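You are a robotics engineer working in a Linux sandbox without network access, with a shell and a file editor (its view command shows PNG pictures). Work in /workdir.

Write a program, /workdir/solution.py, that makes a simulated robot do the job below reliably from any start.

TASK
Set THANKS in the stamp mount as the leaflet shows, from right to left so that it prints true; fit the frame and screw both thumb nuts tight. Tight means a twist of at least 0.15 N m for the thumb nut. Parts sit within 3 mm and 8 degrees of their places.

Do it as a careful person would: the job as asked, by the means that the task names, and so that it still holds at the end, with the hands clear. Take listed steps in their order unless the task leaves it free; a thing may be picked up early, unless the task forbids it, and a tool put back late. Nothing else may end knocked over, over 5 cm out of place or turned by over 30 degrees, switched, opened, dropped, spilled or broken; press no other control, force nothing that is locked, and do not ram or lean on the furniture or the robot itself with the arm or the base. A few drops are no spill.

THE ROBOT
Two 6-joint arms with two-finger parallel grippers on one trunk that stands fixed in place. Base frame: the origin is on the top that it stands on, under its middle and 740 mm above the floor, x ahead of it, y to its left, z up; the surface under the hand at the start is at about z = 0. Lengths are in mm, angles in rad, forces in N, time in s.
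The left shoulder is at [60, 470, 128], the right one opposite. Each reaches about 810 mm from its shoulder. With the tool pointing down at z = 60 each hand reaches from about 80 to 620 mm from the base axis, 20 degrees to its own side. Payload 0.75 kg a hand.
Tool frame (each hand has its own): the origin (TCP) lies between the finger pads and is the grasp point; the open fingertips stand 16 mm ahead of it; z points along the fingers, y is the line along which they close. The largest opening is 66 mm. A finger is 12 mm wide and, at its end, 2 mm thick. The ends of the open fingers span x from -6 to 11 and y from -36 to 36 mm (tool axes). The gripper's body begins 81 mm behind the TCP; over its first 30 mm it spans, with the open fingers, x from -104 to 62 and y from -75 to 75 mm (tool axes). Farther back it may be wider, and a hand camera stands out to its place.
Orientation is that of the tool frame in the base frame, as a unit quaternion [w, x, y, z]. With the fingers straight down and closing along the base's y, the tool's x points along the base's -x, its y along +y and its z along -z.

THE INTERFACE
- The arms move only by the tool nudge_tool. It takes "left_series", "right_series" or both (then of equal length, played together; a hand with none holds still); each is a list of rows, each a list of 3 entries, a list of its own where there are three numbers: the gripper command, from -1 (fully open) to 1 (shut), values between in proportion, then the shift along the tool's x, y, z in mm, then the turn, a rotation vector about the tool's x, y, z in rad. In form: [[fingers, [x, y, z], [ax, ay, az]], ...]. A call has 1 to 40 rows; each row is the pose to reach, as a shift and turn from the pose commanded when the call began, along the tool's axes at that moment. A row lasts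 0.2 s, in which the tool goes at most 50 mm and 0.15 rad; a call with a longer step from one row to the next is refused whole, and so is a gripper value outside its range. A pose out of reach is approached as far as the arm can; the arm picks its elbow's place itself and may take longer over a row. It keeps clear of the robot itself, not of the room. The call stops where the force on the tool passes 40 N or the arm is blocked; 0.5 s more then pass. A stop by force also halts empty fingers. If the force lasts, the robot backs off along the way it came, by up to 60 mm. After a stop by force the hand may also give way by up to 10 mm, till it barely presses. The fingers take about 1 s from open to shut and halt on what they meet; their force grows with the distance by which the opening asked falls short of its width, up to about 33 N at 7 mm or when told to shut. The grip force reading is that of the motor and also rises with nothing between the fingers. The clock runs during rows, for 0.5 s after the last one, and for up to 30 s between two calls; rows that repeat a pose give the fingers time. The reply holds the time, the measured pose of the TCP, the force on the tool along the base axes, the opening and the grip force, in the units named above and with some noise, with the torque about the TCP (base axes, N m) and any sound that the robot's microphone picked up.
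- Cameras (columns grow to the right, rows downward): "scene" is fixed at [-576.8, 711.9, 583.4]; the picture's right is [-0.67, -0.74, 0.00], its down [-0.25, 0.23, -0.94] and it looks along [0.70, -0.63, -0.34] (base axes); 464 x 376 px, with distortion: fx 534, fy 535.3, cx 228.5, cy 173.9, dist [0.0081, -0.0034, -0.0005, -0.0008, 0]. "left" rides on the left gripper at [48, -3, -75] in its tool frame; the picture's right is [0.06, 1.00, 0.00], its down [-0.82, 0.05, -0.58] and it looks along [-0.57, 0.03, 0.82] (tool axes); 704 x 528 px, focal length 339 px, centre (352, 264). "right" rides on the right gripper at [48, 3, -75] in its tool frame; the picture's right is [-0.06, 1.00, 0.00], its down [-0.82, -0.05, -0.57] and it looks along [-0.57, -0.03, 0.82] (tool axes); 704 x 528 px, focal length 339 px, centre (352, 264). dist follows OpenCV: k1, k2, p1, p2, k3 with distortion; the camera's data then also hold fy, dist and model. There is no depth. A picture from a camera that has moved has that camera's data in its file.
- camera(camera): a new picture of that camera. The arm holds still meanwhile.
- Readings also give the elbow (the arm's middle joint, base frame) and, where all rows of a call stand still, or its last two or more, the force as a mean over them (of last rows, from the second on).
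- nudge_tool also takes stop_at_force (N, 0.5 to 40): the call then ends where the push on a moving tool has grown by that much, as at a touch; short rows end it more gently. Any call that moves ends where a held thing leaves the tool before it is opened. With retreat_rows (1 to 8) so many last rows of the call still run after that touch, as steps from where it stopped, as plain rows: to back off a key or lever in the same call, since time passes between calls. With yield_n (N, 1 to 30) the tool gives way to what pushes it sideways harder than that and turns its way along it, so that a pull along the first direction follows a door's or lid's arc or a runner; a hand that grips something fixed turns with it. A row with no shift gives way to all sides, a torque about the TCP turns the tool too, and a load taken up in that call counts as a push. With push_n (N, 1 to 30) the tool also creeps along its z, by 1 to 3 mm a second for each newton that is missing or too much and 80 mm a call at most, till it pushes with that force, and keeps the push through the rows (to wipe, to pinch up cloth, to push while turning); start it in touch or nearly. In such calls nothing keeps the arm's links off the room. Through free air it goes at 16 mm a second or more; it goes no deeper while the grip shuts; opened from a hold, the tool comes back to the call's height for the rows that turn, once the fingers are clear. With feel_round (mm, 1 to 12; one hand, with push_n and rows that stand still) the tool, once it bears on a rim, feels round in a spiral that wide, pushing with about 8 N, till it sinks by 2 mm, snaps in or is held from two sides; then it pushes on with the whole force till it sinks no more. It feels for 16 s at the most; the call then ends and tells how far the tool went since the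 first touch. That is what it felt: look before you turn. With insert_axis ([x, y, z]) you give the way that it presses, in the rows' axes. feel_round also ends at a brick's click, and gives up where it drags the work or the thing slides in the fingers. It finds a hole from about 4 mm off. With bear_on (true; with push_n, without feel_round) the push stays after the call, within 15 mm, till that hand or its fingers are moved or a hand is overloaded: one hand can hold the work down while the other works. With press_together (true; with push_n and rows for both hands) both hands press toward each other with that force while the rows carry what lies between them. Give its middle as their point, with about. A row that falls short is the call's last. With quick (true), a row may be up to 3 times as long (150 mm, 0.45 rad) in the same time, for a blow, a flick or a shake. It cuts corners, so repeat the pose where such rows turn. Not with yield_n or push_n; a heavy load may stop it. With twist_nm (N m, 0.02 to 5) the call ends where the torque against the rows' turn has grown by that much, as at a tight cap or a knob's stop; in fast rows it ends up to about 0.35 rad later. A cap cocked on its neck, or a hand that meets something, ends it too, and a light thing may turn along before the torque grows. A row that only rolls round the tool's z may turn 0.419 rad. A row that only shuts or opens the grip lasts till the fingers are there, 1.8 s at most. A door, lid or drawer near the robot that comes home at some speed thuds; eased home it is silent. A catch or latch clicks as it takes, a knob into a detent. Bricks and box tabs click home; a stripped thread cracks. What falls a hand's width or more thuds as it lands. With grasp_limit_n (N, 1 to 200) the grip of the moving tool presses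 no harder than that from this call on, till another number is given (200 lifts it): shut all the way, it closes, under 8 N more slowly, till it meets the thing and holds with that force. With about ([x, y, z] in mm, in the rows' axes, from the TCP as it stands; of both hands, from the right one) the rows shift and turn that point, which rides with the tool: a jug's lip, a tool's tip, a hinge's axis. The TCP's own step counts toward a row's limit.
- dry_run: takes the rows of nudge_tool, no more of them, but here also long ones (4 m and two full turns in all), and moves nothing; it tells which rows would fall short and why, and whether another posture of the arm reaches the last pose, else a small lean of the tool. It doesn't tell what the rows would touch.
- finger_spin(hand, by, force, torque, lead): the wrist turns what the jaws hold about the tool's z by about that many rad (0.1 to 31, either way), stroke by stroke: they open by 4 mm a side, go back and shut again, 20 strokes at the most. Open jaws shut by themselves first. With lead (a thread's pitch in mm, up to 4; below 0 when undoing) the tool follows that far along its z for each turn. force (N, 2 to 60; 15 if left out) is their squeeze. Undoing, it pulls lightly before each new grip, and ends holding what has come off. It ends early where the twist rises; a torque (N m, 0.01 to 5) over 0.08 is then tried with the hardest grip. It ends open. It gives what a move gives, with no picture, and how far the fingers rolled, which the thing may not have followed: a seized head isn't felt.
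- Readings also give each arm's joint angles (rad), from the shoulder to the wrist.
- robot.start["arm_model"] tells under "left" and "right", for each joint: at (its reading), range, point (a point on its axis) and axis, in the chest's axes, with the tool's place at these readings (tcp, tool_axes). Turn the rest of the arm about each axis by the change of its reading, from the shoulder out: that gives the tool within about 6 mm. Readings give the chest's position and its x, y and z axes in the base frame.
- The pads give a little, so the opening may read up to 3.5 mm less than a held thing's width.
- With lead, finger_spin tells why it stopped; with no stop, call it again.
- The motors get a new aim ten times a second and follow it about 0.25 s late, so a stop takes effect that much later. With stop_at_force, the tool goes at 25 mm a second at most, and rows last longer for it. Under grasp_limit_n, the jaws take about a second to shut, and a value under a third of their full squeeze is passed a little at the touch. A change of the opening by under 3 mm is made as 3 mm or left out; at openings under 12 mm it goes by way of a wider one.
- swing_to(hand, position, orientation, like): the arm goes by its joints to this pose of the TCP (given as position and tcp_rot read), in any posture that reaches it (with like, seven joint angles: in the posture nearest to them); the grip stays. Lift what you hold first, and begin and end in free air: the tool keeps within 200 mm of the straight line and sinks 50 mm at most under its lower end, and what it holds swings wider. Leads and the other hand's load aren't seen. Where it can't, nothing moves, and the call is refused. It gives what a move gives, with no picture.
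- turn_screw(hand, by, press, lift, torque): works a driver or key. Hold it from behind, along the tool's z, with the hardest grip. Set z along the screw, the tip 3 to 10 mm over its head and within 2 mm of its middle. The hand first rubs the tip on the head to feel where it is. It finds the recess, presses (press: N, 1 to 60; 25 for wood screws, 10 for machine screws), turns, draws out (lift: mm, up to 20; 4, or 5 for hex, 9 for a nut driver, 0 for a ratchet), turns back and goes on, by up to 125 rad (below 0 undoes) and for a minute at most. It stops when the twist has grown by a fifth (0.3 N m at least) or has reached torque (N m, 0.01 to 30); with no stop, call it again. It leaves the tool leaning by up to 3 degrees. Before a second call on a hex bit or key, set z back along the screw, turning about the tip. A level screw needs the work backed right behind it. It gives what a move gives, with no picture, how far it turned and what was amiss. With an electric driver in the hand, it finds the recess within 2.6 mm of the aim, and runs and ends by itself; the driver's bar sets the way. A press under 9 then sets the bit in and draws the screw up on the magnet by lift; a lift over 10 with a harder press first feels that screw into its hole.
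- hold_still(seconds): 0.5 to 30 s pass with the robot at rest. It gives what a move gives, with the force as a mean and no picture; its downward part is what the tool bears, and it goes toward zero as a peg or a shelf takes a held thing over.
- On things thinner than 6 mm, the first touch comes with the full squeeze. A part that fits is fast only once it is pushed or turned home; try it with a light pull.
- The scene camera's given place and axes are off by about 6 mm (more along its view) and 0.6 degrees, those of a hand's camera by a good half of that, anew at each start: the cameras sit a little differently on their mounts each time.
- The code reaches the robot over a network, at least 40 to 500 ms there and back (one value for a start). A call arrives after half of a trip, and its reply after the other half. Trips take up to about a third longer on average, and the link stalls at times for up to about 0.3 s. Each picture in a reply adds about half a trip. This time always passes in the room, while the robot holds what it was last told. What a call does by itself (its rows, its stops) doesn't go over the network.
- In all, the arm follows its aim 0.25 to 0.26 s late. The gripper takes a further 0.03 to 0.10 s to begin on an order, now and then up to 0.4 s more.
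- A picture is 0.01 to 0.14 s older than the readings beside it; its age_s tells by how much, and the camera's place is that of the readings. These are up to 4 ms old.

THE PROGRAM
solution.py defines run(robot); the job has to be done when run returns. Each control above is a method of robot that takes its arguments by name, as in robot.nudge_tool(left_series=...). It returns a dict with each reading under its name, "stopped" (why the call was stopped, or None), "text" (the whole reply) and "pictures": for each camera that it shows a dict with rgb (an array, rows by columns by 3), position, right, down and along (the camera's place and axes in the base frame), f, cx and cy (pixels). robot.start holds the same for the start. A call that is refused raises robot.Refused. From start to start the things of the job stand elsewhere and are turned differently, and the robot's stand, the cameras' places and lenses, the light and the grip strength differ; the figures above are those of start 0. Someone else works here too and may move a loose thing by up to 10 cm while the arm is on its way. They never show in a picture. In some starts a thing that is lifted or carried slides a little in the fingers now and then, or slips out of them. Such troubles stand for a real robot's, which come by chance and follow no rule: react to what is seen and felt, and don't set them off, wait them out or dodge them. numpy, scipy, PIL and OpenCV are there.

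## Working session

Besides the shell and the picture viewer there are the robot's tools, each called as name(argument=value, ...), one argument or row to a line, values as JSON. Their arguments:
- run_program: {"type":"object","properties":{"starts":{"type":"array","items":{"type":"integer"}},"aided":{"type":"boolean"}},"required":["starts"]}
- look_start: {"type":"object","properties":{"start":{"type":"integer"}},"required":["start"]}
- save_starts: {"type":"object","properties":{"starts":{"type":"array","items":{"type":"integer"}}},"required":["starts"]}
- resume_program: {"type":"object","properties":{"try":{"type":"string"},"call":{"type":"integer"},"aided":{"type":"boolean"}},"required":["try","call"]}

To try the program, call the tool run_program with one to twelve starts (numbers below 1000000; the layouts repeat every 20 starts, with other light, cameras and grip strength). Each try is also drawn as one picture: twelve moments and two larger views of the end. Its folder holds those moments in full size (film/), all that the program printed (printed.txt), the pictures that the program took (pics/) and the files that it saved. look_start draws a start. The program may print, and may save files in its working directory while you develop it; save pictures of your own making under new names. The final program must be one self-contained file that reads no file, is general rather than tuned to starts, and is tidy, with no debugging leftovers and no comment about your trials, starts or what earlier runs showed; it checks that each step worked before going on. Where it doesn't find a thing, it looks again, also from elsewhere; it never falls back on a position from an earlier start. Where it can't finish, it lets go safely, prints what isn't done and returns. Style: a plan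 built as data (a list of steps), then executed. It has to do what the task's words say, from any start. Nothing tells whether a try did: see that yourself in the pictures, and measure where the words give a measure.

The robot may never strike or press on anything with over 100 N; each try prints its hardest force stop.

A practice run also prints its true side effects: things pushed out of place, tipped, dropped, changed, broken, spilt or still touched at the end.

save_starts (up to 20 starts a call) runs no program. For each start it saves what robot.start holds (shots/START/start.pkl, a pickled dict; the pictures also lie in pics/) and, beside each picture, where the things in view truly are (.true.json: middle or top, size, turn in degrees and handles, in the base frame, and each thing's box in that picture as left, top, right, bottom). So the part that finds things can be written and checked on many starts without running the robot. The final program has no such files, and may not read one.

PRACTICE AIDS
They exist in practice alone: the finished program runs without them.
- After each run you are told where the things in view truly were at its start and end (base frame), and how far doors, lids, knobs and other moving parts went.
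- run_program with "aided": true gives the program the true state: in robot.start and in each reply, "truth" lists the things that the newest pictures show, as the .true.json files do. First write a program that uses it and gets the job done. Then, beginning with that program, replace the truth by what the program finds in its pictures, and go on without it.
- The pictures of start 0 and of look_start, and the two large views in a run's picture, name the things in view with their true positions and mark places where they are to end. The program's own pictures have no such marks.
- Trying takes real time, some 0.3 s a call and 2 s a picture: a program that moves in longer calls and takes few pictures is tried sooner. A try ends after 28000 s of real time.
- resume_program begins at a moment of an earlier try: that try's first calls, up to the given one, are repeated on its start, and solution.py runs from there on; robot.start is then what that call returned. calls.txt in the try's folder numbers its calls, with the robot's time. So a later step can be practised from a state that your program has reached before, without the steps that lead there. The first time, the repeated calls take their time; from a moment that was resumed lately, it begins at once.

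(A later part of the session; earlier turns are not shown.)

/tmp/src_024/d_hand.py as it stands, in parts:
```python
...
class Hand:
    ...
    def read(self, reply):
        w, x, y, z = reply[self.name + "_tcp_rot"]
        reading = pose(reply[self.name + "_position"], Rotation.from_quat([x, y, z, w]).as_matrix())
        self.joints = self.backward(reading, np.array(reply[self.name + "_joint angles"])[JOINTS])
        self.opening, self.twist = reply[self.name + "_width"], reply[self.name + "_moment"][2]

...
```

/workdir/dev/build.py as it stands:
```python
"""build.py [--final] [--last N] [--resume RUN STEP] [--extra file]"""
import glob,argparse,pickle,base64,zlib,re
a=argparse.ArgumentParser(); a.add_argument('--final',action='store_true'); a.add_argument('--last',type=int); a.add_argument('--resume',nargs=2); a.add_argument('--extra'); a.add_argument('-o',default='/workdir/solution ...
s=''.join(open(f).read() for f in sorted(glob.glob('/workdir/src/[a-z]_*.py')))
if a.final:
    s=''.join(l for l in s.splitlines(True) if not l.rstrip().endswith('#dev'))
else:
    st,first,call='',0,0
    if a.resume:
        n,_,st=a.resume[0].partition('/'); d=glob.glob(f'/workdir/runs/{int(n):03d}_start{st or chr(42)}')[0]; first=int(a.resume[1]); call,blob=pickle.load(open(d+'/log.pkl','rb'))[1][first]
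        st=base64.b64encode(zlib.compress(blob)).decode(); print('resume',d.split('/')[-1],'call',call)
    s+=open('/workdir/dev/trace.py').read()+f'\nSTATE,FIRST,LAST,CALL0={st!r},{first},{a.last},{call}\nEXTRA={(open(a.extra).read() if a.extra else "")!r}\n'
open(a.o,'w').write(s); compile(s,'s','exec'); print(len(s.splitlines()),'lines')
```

```bash
cd /workdir && cat > dev/t_retest.py <<'E'
import glob,re,ast
for f in sorted(glob.glob('runs/027_*/notes.txt')):
    L=open(f).read().splitlines(); out=[]
    cur=None
    for l in L:
        if ' RETEST ' in l: cur=dict(name=l.split('RETEST ')[1].split(' [')[0],a=re.findall(r"35/(-?\d+)/",l),t=[])
        elif ' RETESTED ' in l:
            b=re.findall(r"35/(-?\d+)/",l); d=[(int(y)-int(x)+180)%360-180 for x,y in zip(cur['a'],b)]
            out.append(f"{cur['name'][:3]} d={d} "+' '.join(cur['t'])); cur=None
        elif cur is not None and ' tighten ' in l: cur['t'].append(l.split('tighten ')[1].split()[0][1:])
    print(f.split('/')[1][-3:]); [print('   ',o) for o in out]
E
python3 dev/t_retest.py; cat src/j_fit.py
```

```text
412
    fir d=[-1, 0] .23 .17 .16 .20 .18 .17 .08 .11
    sec d=[1, -1] .24 .34 .37
413
    fir d=[0, -1] .25 .28 .22 .22 .10
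    sec d=[0, 0] .10 .05 .08 .25 .36
414
    fir d=[0, -1] .11 .23 .30 .32
    sec d=[-1, 0] .12 .11 .07 .02 .09 .20 .24 .28 .30 .36
415
    fir d=[-3, 0] .16 .22 .22 .23 .15 .16 .14 .16 .22 .30 .21 .32 .34
    sec d=[0, 0] .09 .26 .30 .42
416
    fir d=[-2, 0] .32 .29
    sec d=[0, 0] .18 .17 .12 .09 .12 .07 .19 .23 .31 .36
417
    fir d=[-4, 0] .05 .16 .14 .13 .18 .27 .30 .28 .36
    sec d=[0, -1] .17 .25 .29 .25 .20 .11
418
    fir d=[-3, 0] .29 .31
    sec d=[1, 0] .25 .12 .15 .11 .12 .00
419
    fir d=[0, -1] .26 .24 .23 .18 .16 .10
    sec d=[-1, 0] .05 .10 .13 .23 .28 .32
427
    fir d=[1, -3] .22 .16 .18 .18 .06 .23 .19 .25 .26 .33 .38
    sec d=[-4, -1] .04 .07 .16 .26 .29 .30 .36
430
    fir d=[-1, 0] .25 .30 .20 .21 .11
    sec d=[0, -1] .12 .12 .11 .24 .31 .39
431
    fir d=[0, -2] .20 .32 .32
    sec d=[-2, 1] .34 .37
434
    fir d=[1, -3] .22 .26 .32 .31
    sec d=[-1, 0] .19 .27 .22 .12 .19 .02


# ---------------------------------------------------------------- seeing how the parts sit

# For each kind of part: where it is sought round its seat, how freely it is then fitted, and how far off it may sit.
IN_MOUNT = dict.fromkeys(LETTERS, (grid(around(1, 1), np.arange(-3, 7, 0.75), (0, 4, 8), [0], [0], [0]),
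                                   (1, 1.5, 0.6, 0.01, 0.01, 0.03), (2, 3.0, 1.5, 0.05, 0.05, 0.07)))
IN_MOUNT["frame"] = (grid([0], [0], np.arange(0, 20, 1.5), around(0.12, 0.015), [0], [0]),
                     (1, 1, 1.5, 0.02, 0.005, 0.01), (2, 2.5, 1.5, 0.015, 0.05, 0.05))
IN_MOUNT["nut"] = (grid([0], [0], np.arange(0, 8, 0.5), [0], [0], [0]),
                   (0.4, 0.4, 1.5, 0.003, 0.003, 0.001), (2, 2, 2.2, 0.05, 0.05, np.pi))


class Inspector(Carrier):
    def see_mount(self, view, without=None):
        """The place of the mount's body, which has some play in its plate, as this picture shows it."""
        guess = self.places["mount"]
        offsets = grid(around(4, 0.8), around(4, 0.8), around(1.5, 1.5), [0], [0], [0])
        fit = view.search(self.stamp("mount", without), guess, offsets, 1.5, (2, 2, 1.5, 0.0005, 0.0005, 0.01))
        offsets = grid(around(3, 0.5), around(1, 0.5), [0], [0], [0], around(0.02, 0.005))
        fit = view.search(self.stamp("body", without), fit.place, offsets, 1.0, (1, 1, 0.7, 0.003, 0.003, 0.015))
        note('mount', dd(difference(guess, fit.place)), fit.hits, fit.share)  #dev
        if not fit.sound(0.45, 25):
            raise Trouble("the mount does not show where it was")
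        return fit.place

    def home(self, name):
        """The seat nearest to where the fitted part lies."""
        return min(self.seats(name), key=lambda seat: norm((seat - self.fitted[name])[:2] * (9, 9, 9, 1)))

    def is_home(self, name):
        home, place = self.home(name), self.fitted[name]
        return (abs(np.r_[(place - home)[:3, 3], turn_between(home, place)]) < IN_MOUNT[kind_of(name)][2]).all()

    def see_fitted(self, hand, doubtful=None):
        """Looks into the mount and notes how the parts lie. Gives its place, and the parts seen at their seats."""
        view, seated = hand.look(), set()
        if doubtful:
            view.covers = [(FITTED_SHAPES[kind_of(doubtful)], self.places["mount"] @ self.fitted[doubtful])]
        mount = self.see_mount(view, doubtful)
        for name in self.fitted:
            guess, (offsets, slack, _) = mount @ self.home(name), IN_MOUNT[kind_of(name)]
            if name == "frame" or apart(view.camera, guess) < 0.85 * (view.camera[2, 3] - guess[2, 3]):
                view.covers = [(self.stamp("mount", without=name), mount)]
                shape = FITTED_SHAPES[kind_of(name)]
                fit = view.refine(shape, guess, slack, (3, 2, 2), mount[:3, :3])
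                if not fit.sound(0.85, 28):
                    fit = view.search(shape, guess, offsets, 1.0, slack, mount[:3, :3])
                if fit.sound(0.4 if name in NUTS else 0.7, 28):
                    self.fitted[name] = inverse(mount) @ fit.place
                    self.places[name] = self.places["mount"] @ self.fitted[name]
                    seated |= {name} if self.is_home(name) else set()
                if fit.hits: note('   fitted', name, inverse(mount) @ fit.place, fit.hits, fit.share, name in seated, truth(name))  #dev
        return mount, seated

    def look_along(self, y):
        """Brings a hand over that point of the mount's axis, with its camera looking toward the middle."""
        goal = self.places["mount"] @ pointing_down((0, y, CLEAR_HEIGHT + 5), -np.sign(y) * np.pi / 2)
        for hand in sorted(self.hands, key=lambda hand: norm(goal[:3, 3] - hand.pivots[0])):
            if hand.reaches(goal):
                self.travel(hand, goal, opening=WIDEST)
                return hand
        raise Trouble("no hand reaches the mount")

    def check(self, *names):
        """Makes sure that the parts sit at their seats; those that don't are to be done again, if nothing covers them."""
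        doubts = set(names)
        ends = [1.35 * self.fitted[name][1, 3] for name in names if name in NUTS]
        for y in (*ends, *((45, -45, 10, -10) if doubts - set(NUTS) else np.multiply(ends, 0.8))):
            doubts -= self.see_fitted(self.look_along(y))[1]
            if not doubts:
                return
        for name in doubts:
            if name in NUTS:
                self.done.discard(("tighten", name))
            elif not set(self.fitted) & (set(NUTS) if name == "frame" else {"frame"}):
                if self.is_home(name):
                    self.lose(name, self.places[name])
                self.take_back(name)
        raise Trouble(f"not seen at its seat: {', '.join(sorted(doubts))}")

    def take_back(self, name):
        del self.fitted[name]
        self.done.discard(("fit", name))


# ---------------------------------------------------------------- fitting the parts

# Where a part is aimed on its first and later tries to go in, in mm from its seat.
AIMS = [(0, 0), (0, 0), (0, 0.8), (0, -0.8), (0.8, 0), (-0.8, 0), (0, 0), (0, 1.6), (0, -1.6), (0, 0)]
# Twists as the wrist reads them, which is with about 0.05 N m of its own friction.
FIRM_TWIST, LEAST_TWIST, IDLE_TWIST = 0.3, 0.23, 0.15
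STROKE = 2.6
NUT_GRIP = grips(4.5, 26, [0], 0)[0]
TRIES = 5


class Job(Inspector):
    def fit(self, name):
        self.look_for(name)
        place = inverse(self.places["mount"]) @ self.places[name]
        if name in NUTS and tilt_of(place) < 1 and min(apart(place, seat) for seat in self.seats(name)) < 5:
            self.fitted.setdefault(name, place)
        if name in self.fitted:
            return None if name in NUTS else self.check(name)
        load = self.take(name)
        for _ in range(3):
            if load.seat is None:
                self.put_down(load)
                load = self.take(name)
        if load.seat is None:
            raise Trouble(f"no hand can bring {name} to its seat")
        return {"frame": self.set_frame, "nut": self.set_nut}.get(kind_of(name), self.set_block)(load)

    def hover(self, load, aim):
        """Brings the thing to aim, in the mount's axes, and sees both anew. Gives the mount's place."""
        self.travel(load.hand, self.places["mount"] @ aim @ load.grasp)
        load.move(self.places["mount"] @ aim, speed=90)
        return self.see_mount(self.inspect_load(load))

    def peck(self, load, mount, goal, clear, step):
        """Lowers the thing to goal from that far above it; where it catches, lifts it and aims anew."""
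        lead = np.zeros(3)
        for aim in (moved(goal, (x, y, 0)) for x, y in AIMS):
            load.move(moved(mount @ raised(aim, clear), lead), speed=40)
            mount = self.see_mount(self.inspect_load(load))
            if self.lower(load, moved(mount @ aim, lead), step) < 2.2:
                return mount
            lead[:2] = np.clip(lead[:2] + 0.6 * (mount @ aim - load.place)[:2, 3], -4, 4)
        raise Trouble(f"{load.name} does not go in")

    def leave(self, load):
        self.fitted[load.name] = load.seat
        self.places[load.name] = self.places["mount"] @ load.seat
        self.let_go(load)
        if load.name not in self.see_fitted(load.hand, load.name)[1]:
            self.check(load.name)

    def set_block(self, load):
        """Sets the block in where there is room, and slides it to the right against the one before."""
        def aside(y, z):
            return moved(load.seat, (0, y, z))

        index, rim = WORD.index(load.name), MOUNT_TOP - RECESS_FLOOR
        before, after = WORD[index - 1:index], WORD[index + 1:index + 2]
        short = max(0, (self.fitted[before] - self.home(before))[1, 3]) if before in self.fitted else 0
        room = 0.5 if after in self.fitted else 3.5 + short
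        mount = self.hover(load, aside(room, 38))
        load.move(mount @ aside(room, 31), mount @ aside(room, rim + 8), speed=50)
        if not after:
            room = 0.5
            load.move(mount @ aside(-short, rim + 5), speed=20)
        mount = self.peck(load, mount, aside(room, 2.5), rim + 1, 3.2)
        for lead in (2.5, 4.5, 6.5):
            load.move(mount @ aside(-lead, 1.5), speed=20, pressing=True)
            note('slid', dd(difference(mount @ load.seat, load.place)), force(load.hand), truth(load.name))  #dev
            if (inverse(mount) @ load.place - load.seat)[1, 3] < 0.5:
                break
        load.move(mount @ aside(-lead, -1.2), speed=20, pressing=True)
        self.leave(load)

    def set_frame(self, load):
        """Threads the frame onto the studs as far as the fingertips under it allow, and lets it slide home."""
        mount = self.hover(load, raised(load.seat, 34))
        height = max(0, MOUNT_TOP + 1.5 - carry(load.seat @ load.grasp, FINGERTIP)[2])
        self.peck(load, mount, raised(load.seat, height), 23 - height, 2.6)
        note('frame let go', dd(difference(mount @ load.seat, load.place)), truth('frame'))  #dev
        self.leave(load)

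    def set_nut(self, load):
        """Puts the nut onto its stud and gives it a first turn."""
        start = raised(load.seat, STUD_TOP - NUT_SEAT - 5)
        self.peck(load, self.hover(load, raised(start, 31)), start, 10, 2.6)
        self.fitted[load.name], self.places[load.name], self.load = start, self.places["mount"] @ start, None
        self.stroke(load.name, load.hand)

    def grip_nut(self, name, hand, mount):
        """Comes down on the nut on its stud with the wrist turned back, and shuts the fingers."""
        yaw = yaw_of(hand.tool @ inverse(NUT_GRIP.grasp)) + hand.wound + STROKE
        self.fitted[name] = at_height(self.fitted[name], max(self.fitted[name][2, 3], NUT_SEAT))
        goal = upright(carry(mount, self.fitted[name][:3, 3]), yaw) @ NUT_GRIP.grasp
        hand.rise(goal[2, 3] + 16, speed=80)
        hand.move(raised(goal, 16), opening=NUT_GRIP.opening)
        error = hand.settle(goal, (2.2, 2.5, 2.0), speed=40)
        note('grip', dd(error), truth(name), truth('mount'))  #dev
        if (abs(error[:3]) > 3.5).any():
            raise Trouble(f"the fingers do not get round {name}")
        hand.set_jaws(0)
        if not holds(hand, NUT_GRIP):
            if hand.opening < 15:
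                self.take_back(name)
                self.lose(name, self.places[name])
            raise Trouble(f"the grasp on {name} missed")

    def stroke(self, name, hand, gently=False):
        """Turns the gripped nut as far as the wrist goes, or till it is firm, and lets go. Gives the highest twist."""
        start, readings, twists = hand.wound, [0.0], [0.0]
        hand.relax(press=4)
        free = not gently and hand.roll(STROKE - start, twist_nm=0.1)
        self.fitted[name] = raised(self.fitted[name], (start - hand.wound) / (2 * np.pi))
        note('stroke', hand.wound - start, hand.tool, hand.opening, force(hand), self.fitted[name][2, 3], truth(name), truth('mount'))  #dev
        while not free and len(twists) < 17 and hand.wound < 2.98 and max(twists) < min(FIRM_TWIST, twists[-1] + 0.1):
            hand.roll(0.035)
            readings.append(hand.twist)
            twists.append(np.mean(readings[-2:]))
            note('tighten', hand.twist, hand.opening, truth(name), truth('mount'))  #dev
        hand.set_jaws(NUT_GRIP.opening + 3)
        return max(twists)

    def tighten(self, name):
        """Turns the nut down till two grips running find it firm, and sees that it bears on the frame."""
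        hand = self.look_along(self.fitted[name][1, 3])
        mount, _ = self.see_fitted(hand, name)
        twists = [0.0, 0.0]
        while min(twists[-2:]) < LEAST_TWIST and len(twists) < 18:
            self.grip_nut(name, hand, mount)
            twists.append(self.stroke(name, hand, gently=twists[-1] >= LEAST_TWIST))
        self.check(name)
        if max(twists) < IDLE_TWIST:
            self.places[name] = self.places["mount"] @ pose(self.home(name)[:3, 3] + NUT_HEIGHT * UP, DOWN)
            self.take_back(name)
            raise Trouble(f"{name} turns freely at its seat, and is to be turned over")
        if min(twists[-2:]) < LEAST_TWIST:
            raise Trouble(f"{name} does not come tight")
        print(f"The {name} is tight: the wrist read {twists[-2]:.2f} and {twists[-1]:.2f} N m.")

    def recover(self):
        """Empties the hands after a trouble: puts down what is still held, or notes where it fell."""
        load = self.load
        if load and holds(load.hand, load.grip):
            return self.put_down(load)
        self.load = None
        if load and load.seat is not None and apart(load.place, self.places["mount"] @ load.seat) < 8:
            self.fitted[load.name] = load.seat
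            self.places[load.name] = self.places["mount"] @ load.seat
        elif load:
            self.lose(load.name, load.place)
        for hand in self.hands:
            if hand.grip > 0.9:
                hand.set_jaws(min(hand.opening + 12, WIDEST))
            hand.rise(CLEAR_HEIGHT, speed=80)
        return None

    def attempt(self, action, *arguments):
        """Tells whether the action went through, and says why if it did not."""
        try:
            action(*arguments)
        except Exception as trouble:
            print(f"{' '.join([action.__name__, *arguments])}: {trouble}")
            note('TROUBLE', action.__name__, *arguments, trouble if isinstance(trouble, (Trouble, self.robot.Refused)) else _tb.format_exc())  #dev
            return False
        return True

    def clear(self):
        """Lowers whatever is still held till it bears on something, lets go, and takes the hands away."""
        if load := self.load:
            with suppress(Trouble):
                self.lower(load, at_height(load.place, 0), 3.2)
            self.let_go(load)
        for hand in self.hands:
            self.park(hand)

    def execute(self, plan):
        """Does the first step that is not done, until none is left or one has failed too often."""
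        failures = Counter()
        while (step := next((step for step in plan if step not in self.done), None)) and failures[step] < TRIES:
            checkpoint(self, step)  #dev
            if self.attempt(getattr(self, step[0]), *step[1:]):
                self.done.add(step)
            else:
                failures[step] += 1
                if not any(self.attempt(self.recover) for _ in range(3)):
                    break
        checkpoint(self, ('end',))  #dev
        self.attempt(self.clear)
        left = [" ".join(step) for step in plan if step not in self.done]
        print(f"Not done: {'; '.join(left)}." if left else f"{WORD} is set, the frame is on and both nuts are tight.")
```

```bash
cd /workdir && cp -r src /tmp/src_027 && python3 dev/build.py --final && sed -n 1,620p solution.py
```

```text
1671 lines
import itertools
from collections import Counter
from contextlib import suppress

import cv2
import numpy as np
from scipy.ndimage import maximum_filter
from scipy.optimize import linear_sum_assignment
from scipy.spatial.transform import Rotation


class Trouble(Exception):
    """A step did not go as it should."""


# ---------------------------------------------------------------- geometry (mm, rad, 4 x 4 poses)

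def spin(vector):
    return cv2.Rodrigues(np.asarray(vector, float))[0]


def turn_between(a, b):
    """The rotation vector that takes the axes of pose a to those of pose b."""
    return Rotation.from_matrix(b[:3, :3] @ a[:3, :3].T).as_rotvec()


def pose(position=(0, 0, 0), axes=np.eye(3)):
    result = np.eye(4)
    result[:3, :3], result[:3, 3] = axes, position
    return result


def upright(position, yaw):
    return pose(position, spin((0, 0, yaw)))


def yaw_of(place):
    return np.arctan2(place[1, 0] - place[0, 1], place[0, 0] + place[1, 1])


def tilt_of(place):
    return np.arccos(np.clip(place[2, 2], -1, 1))


def moved(place, shift=(0, 0, 0), turn=(0, 0, 0)):
    """The pose shifted and turned about its own origin, along the outer axes."""
    return pose(place[:3, 3] + shift, spin(turn) @ place[:3, :3])


def raised(place, height):
    return moved(place, (0, 0, height))


def at_height(place, z):
    return raised(place, z - place[2, 3])


def apart(a, b):
    return norm(a[:2, 3] - b[:2, 3])


def pointing_down(position, yaw):
    return pose(position, spin((0, 0, yaw)) @ DOWN)


def difference(a, b):
    """How pose b lies in the axes of pose a, as shift and rotation vector."""
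    step = inverse(a) @ b
    return np.r_[step[:3, 3], turn_between(np.eye(4), step)]


def carry(place, points):
    return np.asarray(points, float) @ place[:3, :3].T + place[:3, 3]


def unit(vectors):
    return vectors / np.maximum(np.linalg.norm(vectors, axis=-1, keepdims=True), 1e-9)


def grid(*axes):
    return np.array(list(itertools.product(*axes)), float)


def around(reach, step):
    return np.arange(-int(reach / step), int(reach / step) + 1) * step


inverse, norm = np.linalg.inv, np.linalg.norm
DOWN = np.diag([-1.0, 1.0, -1.0])
UP = np.array([0.0, 0.0, 1.0])
STILL = np.eye(4)


# ---------------------------------------------------------------- the things, as edges that a camera can see

def line(a, b, step, side=(0, 0, 0)):
    """Points along an edge, with its direction and the side from which it shows (zero: any)."""
    a, b = np.array(a, float), np.array(b, float)
    count = max(1, int(norm(b - a) / step))
    points = a + np.arange(1, count + 1)[:, None] / (count + 1) * (b - a)
    return points, np.tile(unit(b - a), (count, 1)), np.tile(np.array(side, float), (count, 1))


def loop(corners, z, step, shows=0):
    """A level, anticlockwise outline; with shows 1 only its near walls count, with -1 only its far ones."""
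    return [line((*a, z), (*b, z), step, shows * np.array([b[1] - a[1], a[0] - b[0], 0]))
            for a, b in zip(corners, np.roll(corners, -1, axis=0))]


def oblong(x, y):
    return np.array([(-x, -y), (x, -y), (x, y), (-x, y)])


def ring(radius, count, middle=(0, 0)):
    angles = np.arange(count) * 2 * np.pi / count
    return middle + radius / np.cos(np.pi / count) * np.stack([np.cos(angles), np.sin(angles)], axis=1)


def posts(corners, low, high, step):
    return [line((*corner, low), (*corner, high), step) for corner in corners]


def box(x, y, low, high):
    return (-x, -y, low), (x, y, high)


class Shape:
    """Edges in a thing's own axes, and the solid boxes that hide some of them, each with its pose."""

    def __init__(self, edges, solids=(), poses=None):
        self.points, self.tangents, self.sides = (np.vstack(part) for part in zip(*edges))
        self.solids = np.array(solids, float).reshape(-1, 2, 3)
        self.poses = np.tile(STILL, (len(self.solids), 1, 1)) if poses is None else poses

    def shown(self, eye):
        return ((self.sides * (eye - self.points)).sum(1) >= 0) & ~self.hides(self.points, eye, -0.1)

    def hides(self, points, eye, margin):
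        local = (np.vstack([eye, points]) - self.poses[:, None, :3, 3]) @ self.poses[:, :3, :3]
        points, rays = local[:, 1:], local[:, :1] - local[:, 1:] + 1e-6
        a = (self.solids[:, :1] - margin - points) / rays
        b = (self.solids[:, 1:] + margin - points) / rays
        enter, leave = np.minimum(a, b).max(2), np.maximum(a, b).min(2)
        return ((enter < leave) & (leave > 0) & (enter < 1)).any(0)


def joined(parts):
    """One shape made of several, each with its place."""
    edges = [(carry(place, shape.points), shape.tangents @ place[:3, :3].T, shape.sides @ place[:3, :3].T)
             for shape, place in parts]
    return Shape(edges, np.vstack([shape.solids for shape, _ in parts]),
                 np.vstack([place @ shape.poses for shape, place in parts]))


# Outlines of the raised letters as seen from above, in tenths of a mm; a letter's top points along its block's y.
LETTERS = {name: [np.reshape(part, (-1, 2)) / 10 for part in parts] for name, parts in {
    "T": [[-73, 39, -24, 39, -24, -80, 24, -80, 24, 39, 73, 39, 73, 80, -73, 80]],
    "H": [[-73, -80, -26, -80, -26, -20, 26, -20, 26, -80, 73, -80, 73, 80, 26, 80, 26, 22, -26, 22, -26, 80, -73, 80]],
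    "A": [[-73, -80, -29, -80, -22, -58, 22, -58, 29, -80, 73, -80, 25, 80, -25, 80], [0, 33, 14, -21, -14, -21]],
    "N": [[-73, -80, -32, -80, 29, -4, 29, -80, 73, -80, 73, 80, 32, 80, -29, 4, -29, 80, -73, 80]],
    "K": [[-24, 13, -73, -80, -22, -80, 7, -24, 29, -43, 29, -80, 73, -80, 73, 80, 29, 80, 29, 13, -19, 80, -73, 80]],
    "S": [[40, 73, 5, 80, -22, 78, -50, 68, -64, 52, -69, 29, -27, 27, -14, 41, 6, 44, 20, 36, 6, 25, -44, 12,
           -66, -3, -73, -27, -66, -53, -48, -72, -15, -80, 20, -79, 48, -71, 66, -53, 73, -26, 29, -23, 17, -38,
           -6, -43, -23, -33, -10, -23, 38, -11, 61, 3, 70, 25, 64, 54]],
    "O": [[-22, 79, -50, 66, -67, 41, -73, 0, -67, -41, -50, -66, -22, -79, 22, -79, 50, -66, 67, -41, 73, 0,
           67, 41, 50, 66, 22, 79], [0, 43, 16, 38, 27, 20, 27, -20, 16, -38, 0, -43, -16, -38, -27, -20, -27, 20, -16, 38]],
    "U": [[-73, 80, -73, -25, -61, -58, -38, -74, 0, -81, 38, -74, 61, -58, 73, -25, 73, 80, 26, 80, 26, -22,
           17, -36, 0, -42, -17, -36, -26, -22, -26, 80]],
}.items()}
LETTER_TOP = 28.4
BLOCK_WIDTH = 19.0
MOUNT_TOP, RECESS_FLOOR, RECESS_END = 25.2, 17.7, 57.9
STUD_Y, STUD_TOP = 92.0, 40.1
FRAME_THICKNESS, FRAME_SEAT, REST_HEIGHT, NUT_HEIGHT = 4.0, 25.7, 12.0, 11.0
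LEAFLET_HALF, LEAFLET_LEAN, LEAFLET_DEPTH = 210.0, 0.565, 195.0
NUT_SEAT = FRAME_SEAT + FRAME_THICKNESS


def block_shape(outlines, with_wood):
    foot, body, edges = oblong(9.5, 15), oblong(9.5, 11), []
    for outline in outlines:
        edges += loop(outline, LETTER_TOP, 1.3, -1) + loop(outline, 26, 1.3, 1)
    if with_wood:
        edges += loop(foot, 1.6, 2) + loop(foot, 8, 2)[::2] + loop(body, 23.8, 2.5) + loop(oblong(8.5, 9.7), 26, 2.5)
        edges += posts(foot, 1.6, 8, 2) + posts(body, 8, 23.8, 2)
        edges += [line((*a, 8), (*b, 8), 1.5) for a, b in zip(foot, body)]
    return Shape(edges, [box(9.5, 15, 1.6, 8), box(9.5, 11, 1.6, 23.8), box(8.5, 9.7, 1.6, 26)])


def walls(outer, inner, low, high):
    """The four solid boxes round an oblong opening."""
    (x, y), (u, v) = outer, inner
    return [((-x, -y, low), (-u, y, high)), ((u, -y, low), (x, y, high)),
            ((-x, -y, low), (x, -v, high)), ((-x, v, low), (x, y, high))]


def mount_shape(with_plate):
    edges = loop(oblong(25, 108), MOUNT_TOP, 3) + loop(oblong(15.5, RECESS_END), MOUNT_TOP, 2.5)
    for y in (-STUD_Y, STUD_Y):
        edges += loop(ring(2.45, 12, (0, y)), STUD_TOP, 9)
    solids = [box(40, 133, 0, 9.4), box(25, 108, 0, RECESS_FLOOR), *walls((25, 108), (15.5, RECESS_END), 0, MOUNT_TOP)]
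    if with_plate:
        edges += loop(oblong(40, 133), 9.4, 4) + loop(oblong(40, 133), 0, 6)
        for screw in oblong(25, 121):
            edges += loop(ring(3.6, 8, screw), 10.4, 9)
    return Shape(edges, solids)


def frame_shape():
    top = FRAME_THICKNESS
    edges = loop(oblong(21, 106), top, 3) + loop(oblong(11.8, 58.2), top, 3) + loop(oblong(21, 106), 0, 6, 1)
    for y in (-STUD_Y, STUD_Y):
        edges += loop(ring(3.4, 12, (0, y)), top, 9)
    return Shape(edges, walls((21, 106), (11.8, 58.2), 0, top - 0.3))


def nut_shape():
    edges = loop(ring(12.2, 48), NUT_HEIGHT, 9) + loop(ring(3.25, 20), NUT_HEIGHT, 9) + loop(ring(12.8, 48), 0, 9, 1)
    underside = loop(ring(12.8, 48), 0, 9) + loop(ring(3.25, 20), 0, 9)
    edges += [(points, tangents, sides - UP) for points, tangents, sides in underside]
    turns = np.array([upright((0, 0, 0), yaw) for yaw in np.arange(6) * np.pi / 6])
    return Shape(edges, [box(11.8, 3.2, 0, NUT_HEIGHT)] * 6, turns)


def leaflet_shape():
    left, right, up = np.array([(0, LEAFLET_HALF, 0), (0, -LEAFLET_HALF, 0), (120 * LEAFLET_LEAN, 0, 120)])
    return Shape([line(left, right, 8), line(left, left + up, 3), line(right, right + up, 3)])


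def finger_shape(opening):
    """The straight edges of both fingers' silhouettes, in the tool's axes."""
    edges = [((-2.0, 0, 14.7), (-23.0, 5.9, -42.4)), ((-0.9, -0.15, 15.87), (7.2, -0.05, 16.24)),
             ((8.6, 2.6, 14.7), (16.0, 19.4, -23.1))]
    return Shape([line(*(np.add(ends, (0, opening / 2, 0)) * (1, side, 1)), step)
                  for side in (-1, 1) for ends, step in zip(edges, (1.7, 0.8, 1.4))])


FINGER_HULLS = [[(-1.5, 0, 16), (8.3, 0, 16.3), (8.4, 2.4, 15.5), (17.5, 22.7, -30.5), (17.5, 4.9, -30.5),
                 (-27, 7, -53), (-27, 45, -53)],
                [(26, 16, -39), (26, 70, -39), (-10, 16, -60), (-10, 70, -60)]]
SHAPES = {name: block_shape(outlines, True) for name, outlines in LETTERS.items()}
SHAPES.update(frame=frame_shape(), nut=nut_shape(), mount=mount_shape(True), body=mount_shape(False))
FITTED_SHAPES = {**SHAPES, **{name: block_shape(outlines, False) for name, outlines in LETTERS.items()}}


# ---------------------------------------------------------------- fitting shapes to pictures

def solve(residuals, start, rounds, robust=0, scale=1.0):
    """Gauss-Newton steps; the first robust residuals lose weight beyond scale. Gives the solution and its information."""
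    x = np.array(start, float)
    for _ in range(rounds):
        r = residuals(x)
        jacobian = np.stack([(residuals(x + 1e-5 * e) - r) / 1e-5 for e in np.eye(len(x))], axis=1)
        weights = np.r_[1 / (1 + (r[:robust] / scale) ** 2), np.ones(len(r) - robust)]
        information = jacobian.T @ (weights[:, None] * jacobian)
        x -= np.linalg.solve(information, jacobian.T @ (weights * r))
    return x, information


def sample(image, pixels):
    pixels = pixels.astype(np.float32)
    return cv2.remap(image, pixels[..., 0], pixels[..., 1], cv2.INTER_CUBIC, borderMode=cv2.BORDER_REPLICATE)


def edge_field(image, blur):
    """The thin edges of a picture, each as the cosine and sine of twice its normal's angle, spread by blur."""
    gx, gy = (cv2.Sobel(image, cv2.CV_32F, *order) for order in ((1, 0), (0, 1)))
    strongest = (gx ** 2 + gy ** 2).argmax(2)[..., None]
    light = cv2.GaussianBlur(image.mean(2), (0, 0), 2) + 20
    gx, gy = (np.take_along_axis(g, strongest, 2)[..., 0] / light for g in (gx, gy))
    edges = cv2.Canny((gx * 1000).astype(np.int16), (gy * 1000).astype(np.int16), 120, 240, L2gradient=True) > 0
    angle = 2 * np.arctan2(gy, gx)
    return cv2.GaussianBlur(np.dstack([np.cos(angle), np.sin(angle)]) * edges[..., None], (0, 0), blur) * blur * 2.5


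class Fit:
    """Where a shape was found, and how many of its edge points in sight lie on edges of the picture."""

    def __init__(self, place, hits, in_sight, information):
        self.place, self.hits, self.in_sight, self.information = place, hits, in_sight, information
        self.share = hits / max(in_sight, 1)

    def sound(self, share=0.6, hits=30):
        return self.share >= share and self.hits >= hits


class View:
    """One picture of a hand's camera, and the joints with which it was taken."""

    def __init__(self, hand, picture, joints, opening):
        self.hand, self.joints, self.opening = hand, joints, opening
        self.image = cv2.GaussianBlur(picture["rgb"].astype(np.float32) * hand.white, (0, 0), 0.7)
        self.focal, self.centre = picture["f"], np.array([picture["cx"], picture["cy"]]) - 0.5
        self.covers = []
        self.update()

    def update(self):
        """Takes over the hand's newest calibration."""
        self.tool = self.hand.true_pose(self.joints)
        self.camera = self.tool @ self.hand.eye
        fingers = np.zeros(self.image.shape[:2], np.uint8)
        for side, hull in itertools.product((-1, 1), FINGER_HULLS):
            corners = self.project(carry(self.tool, np.add(hull, (0, self.opening / 2, 0)) * (1, side, 1)))
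            cv2.fillConvexPoly(fingers, cv2.convexHull(corners.round().astype(np.int32)), 1)
        self.free = cv2.dilate(fingers, np.ones((7, 7), np.uint8)) == 0
        self.free[:3] = self.free[-3:] = self.free[:, :3] = self.free[:, -3:] = False

    def project(self, points):
        local = (points - self.camera[:3, 3]) @ self.camera[:3, :3]
        return self.focal * local[..., :2] / np.maximum(local[..., 2:], 1) + self.centre

    def ground(self, pixel, z):
        ray = self.camera[:3, :3] @ np.r_[(pixel - self.centre) / self.focal, 1]
        return self.camera[:3, 3] + ray * (z - self.camera[2, 3]) / min(ray[2], -1e-3)

    def index(self, pixels):
        limit = np.array(self.free.shape[::-1]) - 1
        whole = np.clip(pixels.round(), 0, limit).astype(int)
        return whole[..., 1], whole[..., 0]

    def sees(self, points):
        return self.free[self.index(self.project(points))]

    def shown_size(self, shape, place):
        """How much of the shape is in sight, and how near."""
        return self.sees(carry(place, shape.points)).mean() ** 2 / norm(place[:3, 3] - self.camera[:3, 3])

    def outline(self, shape, place):
        """The shape's points that face the camera and that no other thing hides, with their pixels and normals."""
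        eye = self.camera[:3, 3]
        shown = shape.shown(carry(inverse(place), eye))
        for cover, where in self.covers:
            if cover is not shape:
                shown &= ~cover.hides(carry(inverse(where) @ place, shape.points), carry(inverse(where), eye), 0.8)
        points = shape.points[shown]
        pixels = self.project(carry(place, points))
        along = unit(self.project(carry(place, points + 0.1 * shape.tangents[shown])) - pixels)
        return points, pixels, along[:, ::-1] * (1, -1)

    def nearest_edges(self, pixels, normals, reach):
        """How far along each normal the best edge lies, and whether there is one."""
        steps = np.arange(-reach - 1, reach + 1.01, 0.5)
        across = pixels[:, None] + steps[:, None] * normals[:, None]
        along = (normals[:, ::-1] * (1, -1))[:, None]
        profile = sum(sample(self.image, across + k * along) for k in (-1.5, 0, 1.5)) / 3
        slope = norm(profile[:, 2:] - profile[:, :-2], axis=2) / (profile.mean((1, 2))[:, None] + 20)
        before, here, after = slope[:, :-2], slope[:, 1:-1], slope[:, 2:]
        steps = steps[2:-2]
        merit = here * (here >= np.maximum(before, after)) * (here > 0.03) * np.exp(-(steps / reach) ** 2)
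        best = np.arange(len(pixels)), merit.argmax(1)
        bend = np.minimum(before[best] - 2 * here[best] + after[best], -1e-9)
        return steps[best[1]] + 0.25 * (before[best] - after[best]) / bend, merit[best] > 0

    def refine(self, shape, guess, slack, reaches=(5, 3, 2), axes=np.eye(3), masked=True):
        """Draws the shape onto the nearest edges. slack: how far off the guess may be, in shift and turn along axes."""
        def placed(x):
            return moved(guess, axes @ x[:3], axes @ x[3:])

        x = np.zeros(6)
        for reach in reaches:
            points, pixels, normals = self.outline(shape, placed(x))
            inside = self.free[self.index(pixels)] if masked else (abs(pixels - self.centre) < self.centre - 3).all(1)
            if inside.sum() < 12:
                return Fit(guess, 0, 0, None)
            offsets, found = self.nearest_edges(pixels[inside], normals[inside], reach)
            points, pixels, normals = (part[inside][found] for part in (points, pixels, normals))
            targets = pixels + offsets[found, None] * normals

            def misses(x):
                return ((self.project(carry(placed(x), points)) - targets) * normals).sum(1)

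            noise = 0.3 * reach
            x, information = solve(lambda x: np.r_[misses(x) / noise, x / slack], x, 2, len(points), 0.7)
        return Fit(placed(x), int((abs(misses(x)) < 0.7).sum()), int(inside.sum()), information)

    def agreement(self, shape, guess, offsets, field, axes=np.eye(3)):
        """How well the shape lies on the field's edges when the guess is shifted and turned by each row of offsets."""
        points, _, normals = self.outline(shape, guess)
        stride = len(points) // 150 + 1
        arms, normals = points[::stride] @ guess[:3, :3].T, normals[::stride]
        wanted = stride * np.stack([normals[:, 0] ** 2 - normals[:, 1] ** 2, 2 * normals.prod(1)], axis=1)
        scores = []
        for rows in np.array_split(offsets, len(offsets) // 2000 + 1):
            turned = arms @ Rotation.from_rotvec(rows[:, 3:] @ axes.T).as_matrix().transpose(0, 2, 1)
            pixels = self.project(turned + guess[:3, 3] + rows[:, None, :3] @ axes.T)
            scores.append((field[self.index(pixels)] * wanted).sum((1, 2)))
        return np.concatenate(scores)

    def search(self, shape, guess, offsets, blur, slack, axes=np.eye(3)):
        """Tries the guess at each row of offsets, refines the most promising, and gives the best."""
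        scores = self.agreement(shape, guess, offsets, edge_field(self.image, blur) * self.free[..., None], axes)
        starts = [guess] + [moved(guess, axes @ row[:3], axes @ row[3:]) for row in offsets[np.argsort(-scores)[:6]]]
        fits = [self.refine(shape, start, slack, (2 * blur + 1, blur + 1, 2, 2), axes) for start in starts]
        return max(fits, key=lambda fit: fit.hits * (1 - 0.005 * norm((fit.place - guess)[:3, 3])))


# ---------------------------------------------------------------- the hands

JOINTS = [0, 1, 3, 4, 5, 6]
WIDEST = 66.0
FINGERTIP = np.array([3.4, 0, 16])
ROW_TIME = 0.2
STRAIGHTEST = 0.52
RAIL = grid((-30, 30), (-75, 0, 75), [-95])
# How far a joint's command has to lead it, for the arm's weight and for friction: a fixed part, and a part that grows
# with each mm that the elbow stands out from the shoulder.
SAG = np.array([[0, -13.5, -5.2, 0, -1.3, 0], [0, -0.059, 0, 0, 0, 0]]) / 1000
FRICTION = np.array([[3, 13.3, 7.8, 3, 3.9, 4], [0, 0.031, 0, 0, 0, 0]]) / 1000


class Hand:
    """One arm with its gripper and camera. Poses are true ones: the readings, corrected by the calibration."""

    def __init__(self, robot, name):
        self.robot, self.name = robot, name
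        start = robot.start
        model = start["arm_model"][name]
        chest = pose(start["chest position"], np.transpose(start["chest axes"]))
        self.zero, self.limits = np.array(model["at"])[JOINTS], np.array(model["range"])[JOINTS]
        self.pivots = carry(chest, model["point"])[JOINTS]
        self.axes = unit(np.array(model["axis"])[JOINTS] @ chest[:3, :3].T)
        self.rest = chest @ pose(model["tcp"], Rotation.from_matrix(np.transpose(model["tool_axes"])).as_matrix())
        self.wrist = carry(inverse(self.rest), self.pivots[4]) * UP
        self.span = norm(carry(self.forward(np.array([0, 0, STRAIGHTEST, 0, 0, 0])), self.wrist) - self.pivots[1])
        self.offsets = np.zeros(6)
        self.read(start)
        self.aim = self.command_for(self.joints, 0)
        self.given_eye = inverse(self.forward(self.joints)) @ self.camera_pose(start["pictures"][name])
        self.eye, self.white = self.given_eye, np.ones(3, np.float32)
        self.grip, self.aim_known, self.last_goal = -1.0, False, None

    @staticmethod
    def camera_pose(picture):
        axes = np.transpose([picture["right"], picture["down"], picture["along"]])
        return pose(picture["position"], Rotation.from_matrix(axes).as_matrix())

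    def read(self, reply):
        w, x, y, z = reply[self.name + "_tcp_rot"]
        reading = pose(reply[self.name + "_position"], Rotation.from_quat([x, y, z, w]).as_matrix())
        self.joints = self.backward(reading, np.array(reply[self.name + "_joint angles"])[JOINTS])
        self.opening, self.twist = reply[self.name + "_width"], reply[self.name + "_moment"][2]

    def chain(self, joints):
        """The tool's pose, and each joint's axis and a point on it."""
        place, axes, pivots = np.eye(4), [], []
        for axis, pivot, angle in zip(self.axes, self.pivots, joints - self.zero):
            axes.append(place[:3, :3] @ axis)
            pivots.append(carry(place, pivot))
            turn = spin(axis * angle)
            place = place @ pose(pivot - turn @ pivot, turn)
        return place @ self.rest, np.array(axes), np.array(pivots)

    def forward(self, joints):
        return self.chain(joints)[0]

    def backward(self, goal, joints):
        joints = joints.copy()
        for _ in range(40):
            place, axes, pivots = self.chain(joints)
            jacobian = np.vstack([np.cross(axes, place[:3, 3] - pivots).T, axes.T * 200])
            error = np.r_[goal[:3, 3] - place[:3, 3], turn_between(place, goal) * 200]
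            if norm(error) < 0.005:
                break
            step = np.linalg.solve(jacobian.T @ jacobian + 4 * np.eye(6), jacobian.T @ error)
            joints += step / max(1, abs(step).max() / 0.4)
        return joints

    def true_pose(self, joints):
        return self.forward(joints + self.offsets)

    @property
    def tool(self):
        return self.true_pose(self.joints)

    @property
    def wound(self):
        """How far the wrist is turned from its middle, clockwise as seen from behind the tool."""
        return self.joints[5] * np.sign(self.axes[5] @ self.rest[:3, 2])

    def joints_for(self, goal):
        """The readings with which the tool truly stands at goal."""
        place = self.forward(self.zero)
        seed = self.zero.copy()
        bearing = [np.arctan2(*(p[:2, 3] - self.pivots[0, :2])[::-1]) for p in (place, goal)]
        seed[0] += (bearing[1] - bearing[0]) * self.axes[0, 2]
        roll = turn_between(self.forward(seed), goal) @ self.chain(seed)[1][5]
        seed[5] += roll
        joints = self.backward(goal, seed) - self.offsets
        joints[5] = (joints[5] + np.pi) % (2 * np.pi) - np.pi
        return joints

    def may_reach(self, goal):
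        """Whether goal is neither too far from the shoulder, nor so near that the gripper would meet it."""
        nearest = norm(carry(goal, RAIL)[:, :2] - self.pivots[0, :2], axis=1).min()
        return nearest > 128 and norm(carry(goal, self.wrist) - self.pivots[1]) < self.span

    def reaches(self, goal):
        if not self.may_reach(goal):
            return False
        joints = self.joints_for(goal)
        inside = (joints > self.limits[:, 0] + 0.08).all() and (joints < self.limits[:, 1] - 0.08).all()
        return inside and norm(self.true_pose(joints) - goal) < 0.1

    def look(self):
        picture = self.robot.camera(camera=self.name)["pictures"][self.name]
        self.joints = self.backward(self.camera_pose(picture) @ inverse(self.given_eye), self.joints)
        return View(self, picture, self.joints, self.opening)

    def play(self, steps, **options):
        """Plays shifts and turns from the commanded pose in one call. Tells whether no rising twist ended it."""
        series = [[self.grip, step[:3].tolist(), step[3:].tolist()] for step in steps]
        reply = self.robot.nudge_tool(**{self.name + "_series": series}, **options)
        self.read(reply)
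        self.aim = self.aim @ pose(steps[-1][:3], spin(steps[-1][3:]))
        stop = reply["stopped"] or ("it fell short" if "short by" in reply["text"] else "")
        if stop:
            self.aim, self.aim_known = self.command_for(self.joints, 0), False
            if "torque grew" not in stop:
                raise Trouble(f"the {self.name} hand did not get through its move: {stop}")
        return not stop

    def send(self, commands):
        """Plays commanded poses, one a row, with more rows between them where a step would be too long."""
        rows, last = [], self.aim
        for command in commands:
            shift, turn = command[:3, 3] - last[:3, 3], turn_between(last, command)
            parts = int(max(norm(shift) / 47, norm(turn) / 0.142)) + 1
            rows += [moved(last, shift * k / parts, turn * k / parts) for k in range(1, parts + 1)]
            last = command
        for k in range(0, len(rows), 20):
            self.play([difference(self.aim, row) for row in rows[k:k + 20]])

    def roll(self, angle, **options):
        """Turns the tool clockwise round the line through the middle of its fingertips."""
        turns = np.linspace(0, angle, int(abs(angle) / 0.142) + 2)[1:]
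        return self.play([np.array([FINGERTIP[0] * (1 - np.cos(turn)), -FINGERTIP[0] * np.sin(turn), 0, 0, 0, turn])
                          for turn in turns], **options)

    def path(self, start, goal, speed):
        """Joint targets, one a row, that take the tool straight to goal and ease in and out."""
        begin, end = self.true_pose(start), self.joints_for(goal)
        way = goal[:3, 3] - begin[:3, 3]
        swing = abs((end - start)[5] - (end - start)[0]) + tilt_of(inverse(begin) @ goal)
        need = max(norm(way) / (speed * ROW_TIME), swing / 0.135)
        count = int(need + min(3, 1 + 2 * need))
        pace = np.minimum(np.minimum(np.arange(count) + 1, np.arange(count, 0, -1)), 3)
        for share in np.cumsum(pace) / pace.sum():
            between = start + self.offsets + share * (end - start)
            yield self.backward(pose(begin[:3, 3] + share * way, self.forward(between)[:3, :3]), between) - self.offsets

    def command_for(self, joints, senses):
        """The pose to command so that the joints come to these readings, each turning in its sense (0: at rest)."""
        place, _, pivots = self.chain(joints)
        load = np.array([1, (pivots[2] - pivots[1])[:2] @ unit((place[:3, 3] - pivots[0])[:2])])
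        return self.forward(joints + load @ SAG + senses * (load @ FRICTION))

    def move(self, *goals, speed=200.0, opening=None, pressing=False):
        """Goes through the goals, leading each joint by its friction; pressing, it goes on from its last goal."""
        if opening is not None:
            self.grip = 1 - 2 * opening / WIDEST
        target, senses = self.last_goal if pressing else (self.joints, np.zeros(6))
        farthest, commands = target, []
        for goal in goals:
            for target in self.path(target, goal, speed):
                step = target - farthest
                senses = np.where(abs(step) > 0.0012, np.sign(step), senses)
                farthest = np.where(step * senses > 0, target, farthest)
                commands.append(self.command_for(target, senses))
        self.last_goal = target, senses
        self.send(commands + commands[-1:])

    def settle(self, goal, within, **options):
        """Comes down onto goal, again if need be, till it is that near along the tool's axes. Gives how far off it is."""
        shift = np.zeros(3)
        for attempt in range(5):
            if attempt:
                self.move(raised(moved(goal, shift), 9), **options)
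            self.move(moved(goal, shift), **options)
            deeper = 0
            while deeper < 4 and (short := self.tool[2, 3] - goal[2, 3]) > within[2]:
                deeper += min(0.7 * short, 3)
                self.move(raised(moved(goal, shift), -deeper), pressing=True, **options)
            error = difference(goal, self.tool)
            if (abs(error[:3]) < within).all() and norm(error[3:]) < 0.02:
                break
            shift += np.clip(goal[:3, 3] - self.tool[:3, 3], -4, 4) / (attempt + 2)
        return error

    def swing(self, goal):
        """Goes to goal through free air, by a call that leaves no doubt about the commanded pose."""
        joints = self.joints_for(goal)
        self.aim = self.command_for(joints, 0)
        x, y, z, w = Rotation.from_matrix(self.aim[:3, :3]).as_quat().tolist()
        self.read(self.robot.swing_to(hand=self.name, position=self.aim[:3, 3].tolist(), orientation=[w, x, y, z],
                                      like=np.insert(joints, 2, 0).tolist()))
        self.aim_known = True

    def rise(self, height, **options):
        """Goes straight up to that height, unless the tool is higher."""
        if self.tool[2, 3] < height - 5:
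            self.move(raised(self.tool, height - self.tool[2, 3]), **options)
        if not self.aim_known:
            self.swing(self.tool)

    def set_jaws(self, opening):
        self.grip = 1 - 2 * opening / WIDEST
        self.play([np.zeros(6)])

    def relax(self, press=0.0):
        """Commands the pose at which the tool stands, so that it neither pushes nor creeps, or one press mm lower."""
        self.send([raised(self.command_for(self.joints, 0), -press)])


# ---------------------------------------------------------------- finding the things

def tints(image):
    """How far each pixel leans to red (above 0) or brass (below 0), and how warm its colour is."""
    red, green, blue = image.transpose(2, 0, 1)
    light = image.mean(2) + 8
    return ((red + blue) / 2 - green) / light, (red - blue) / light
```

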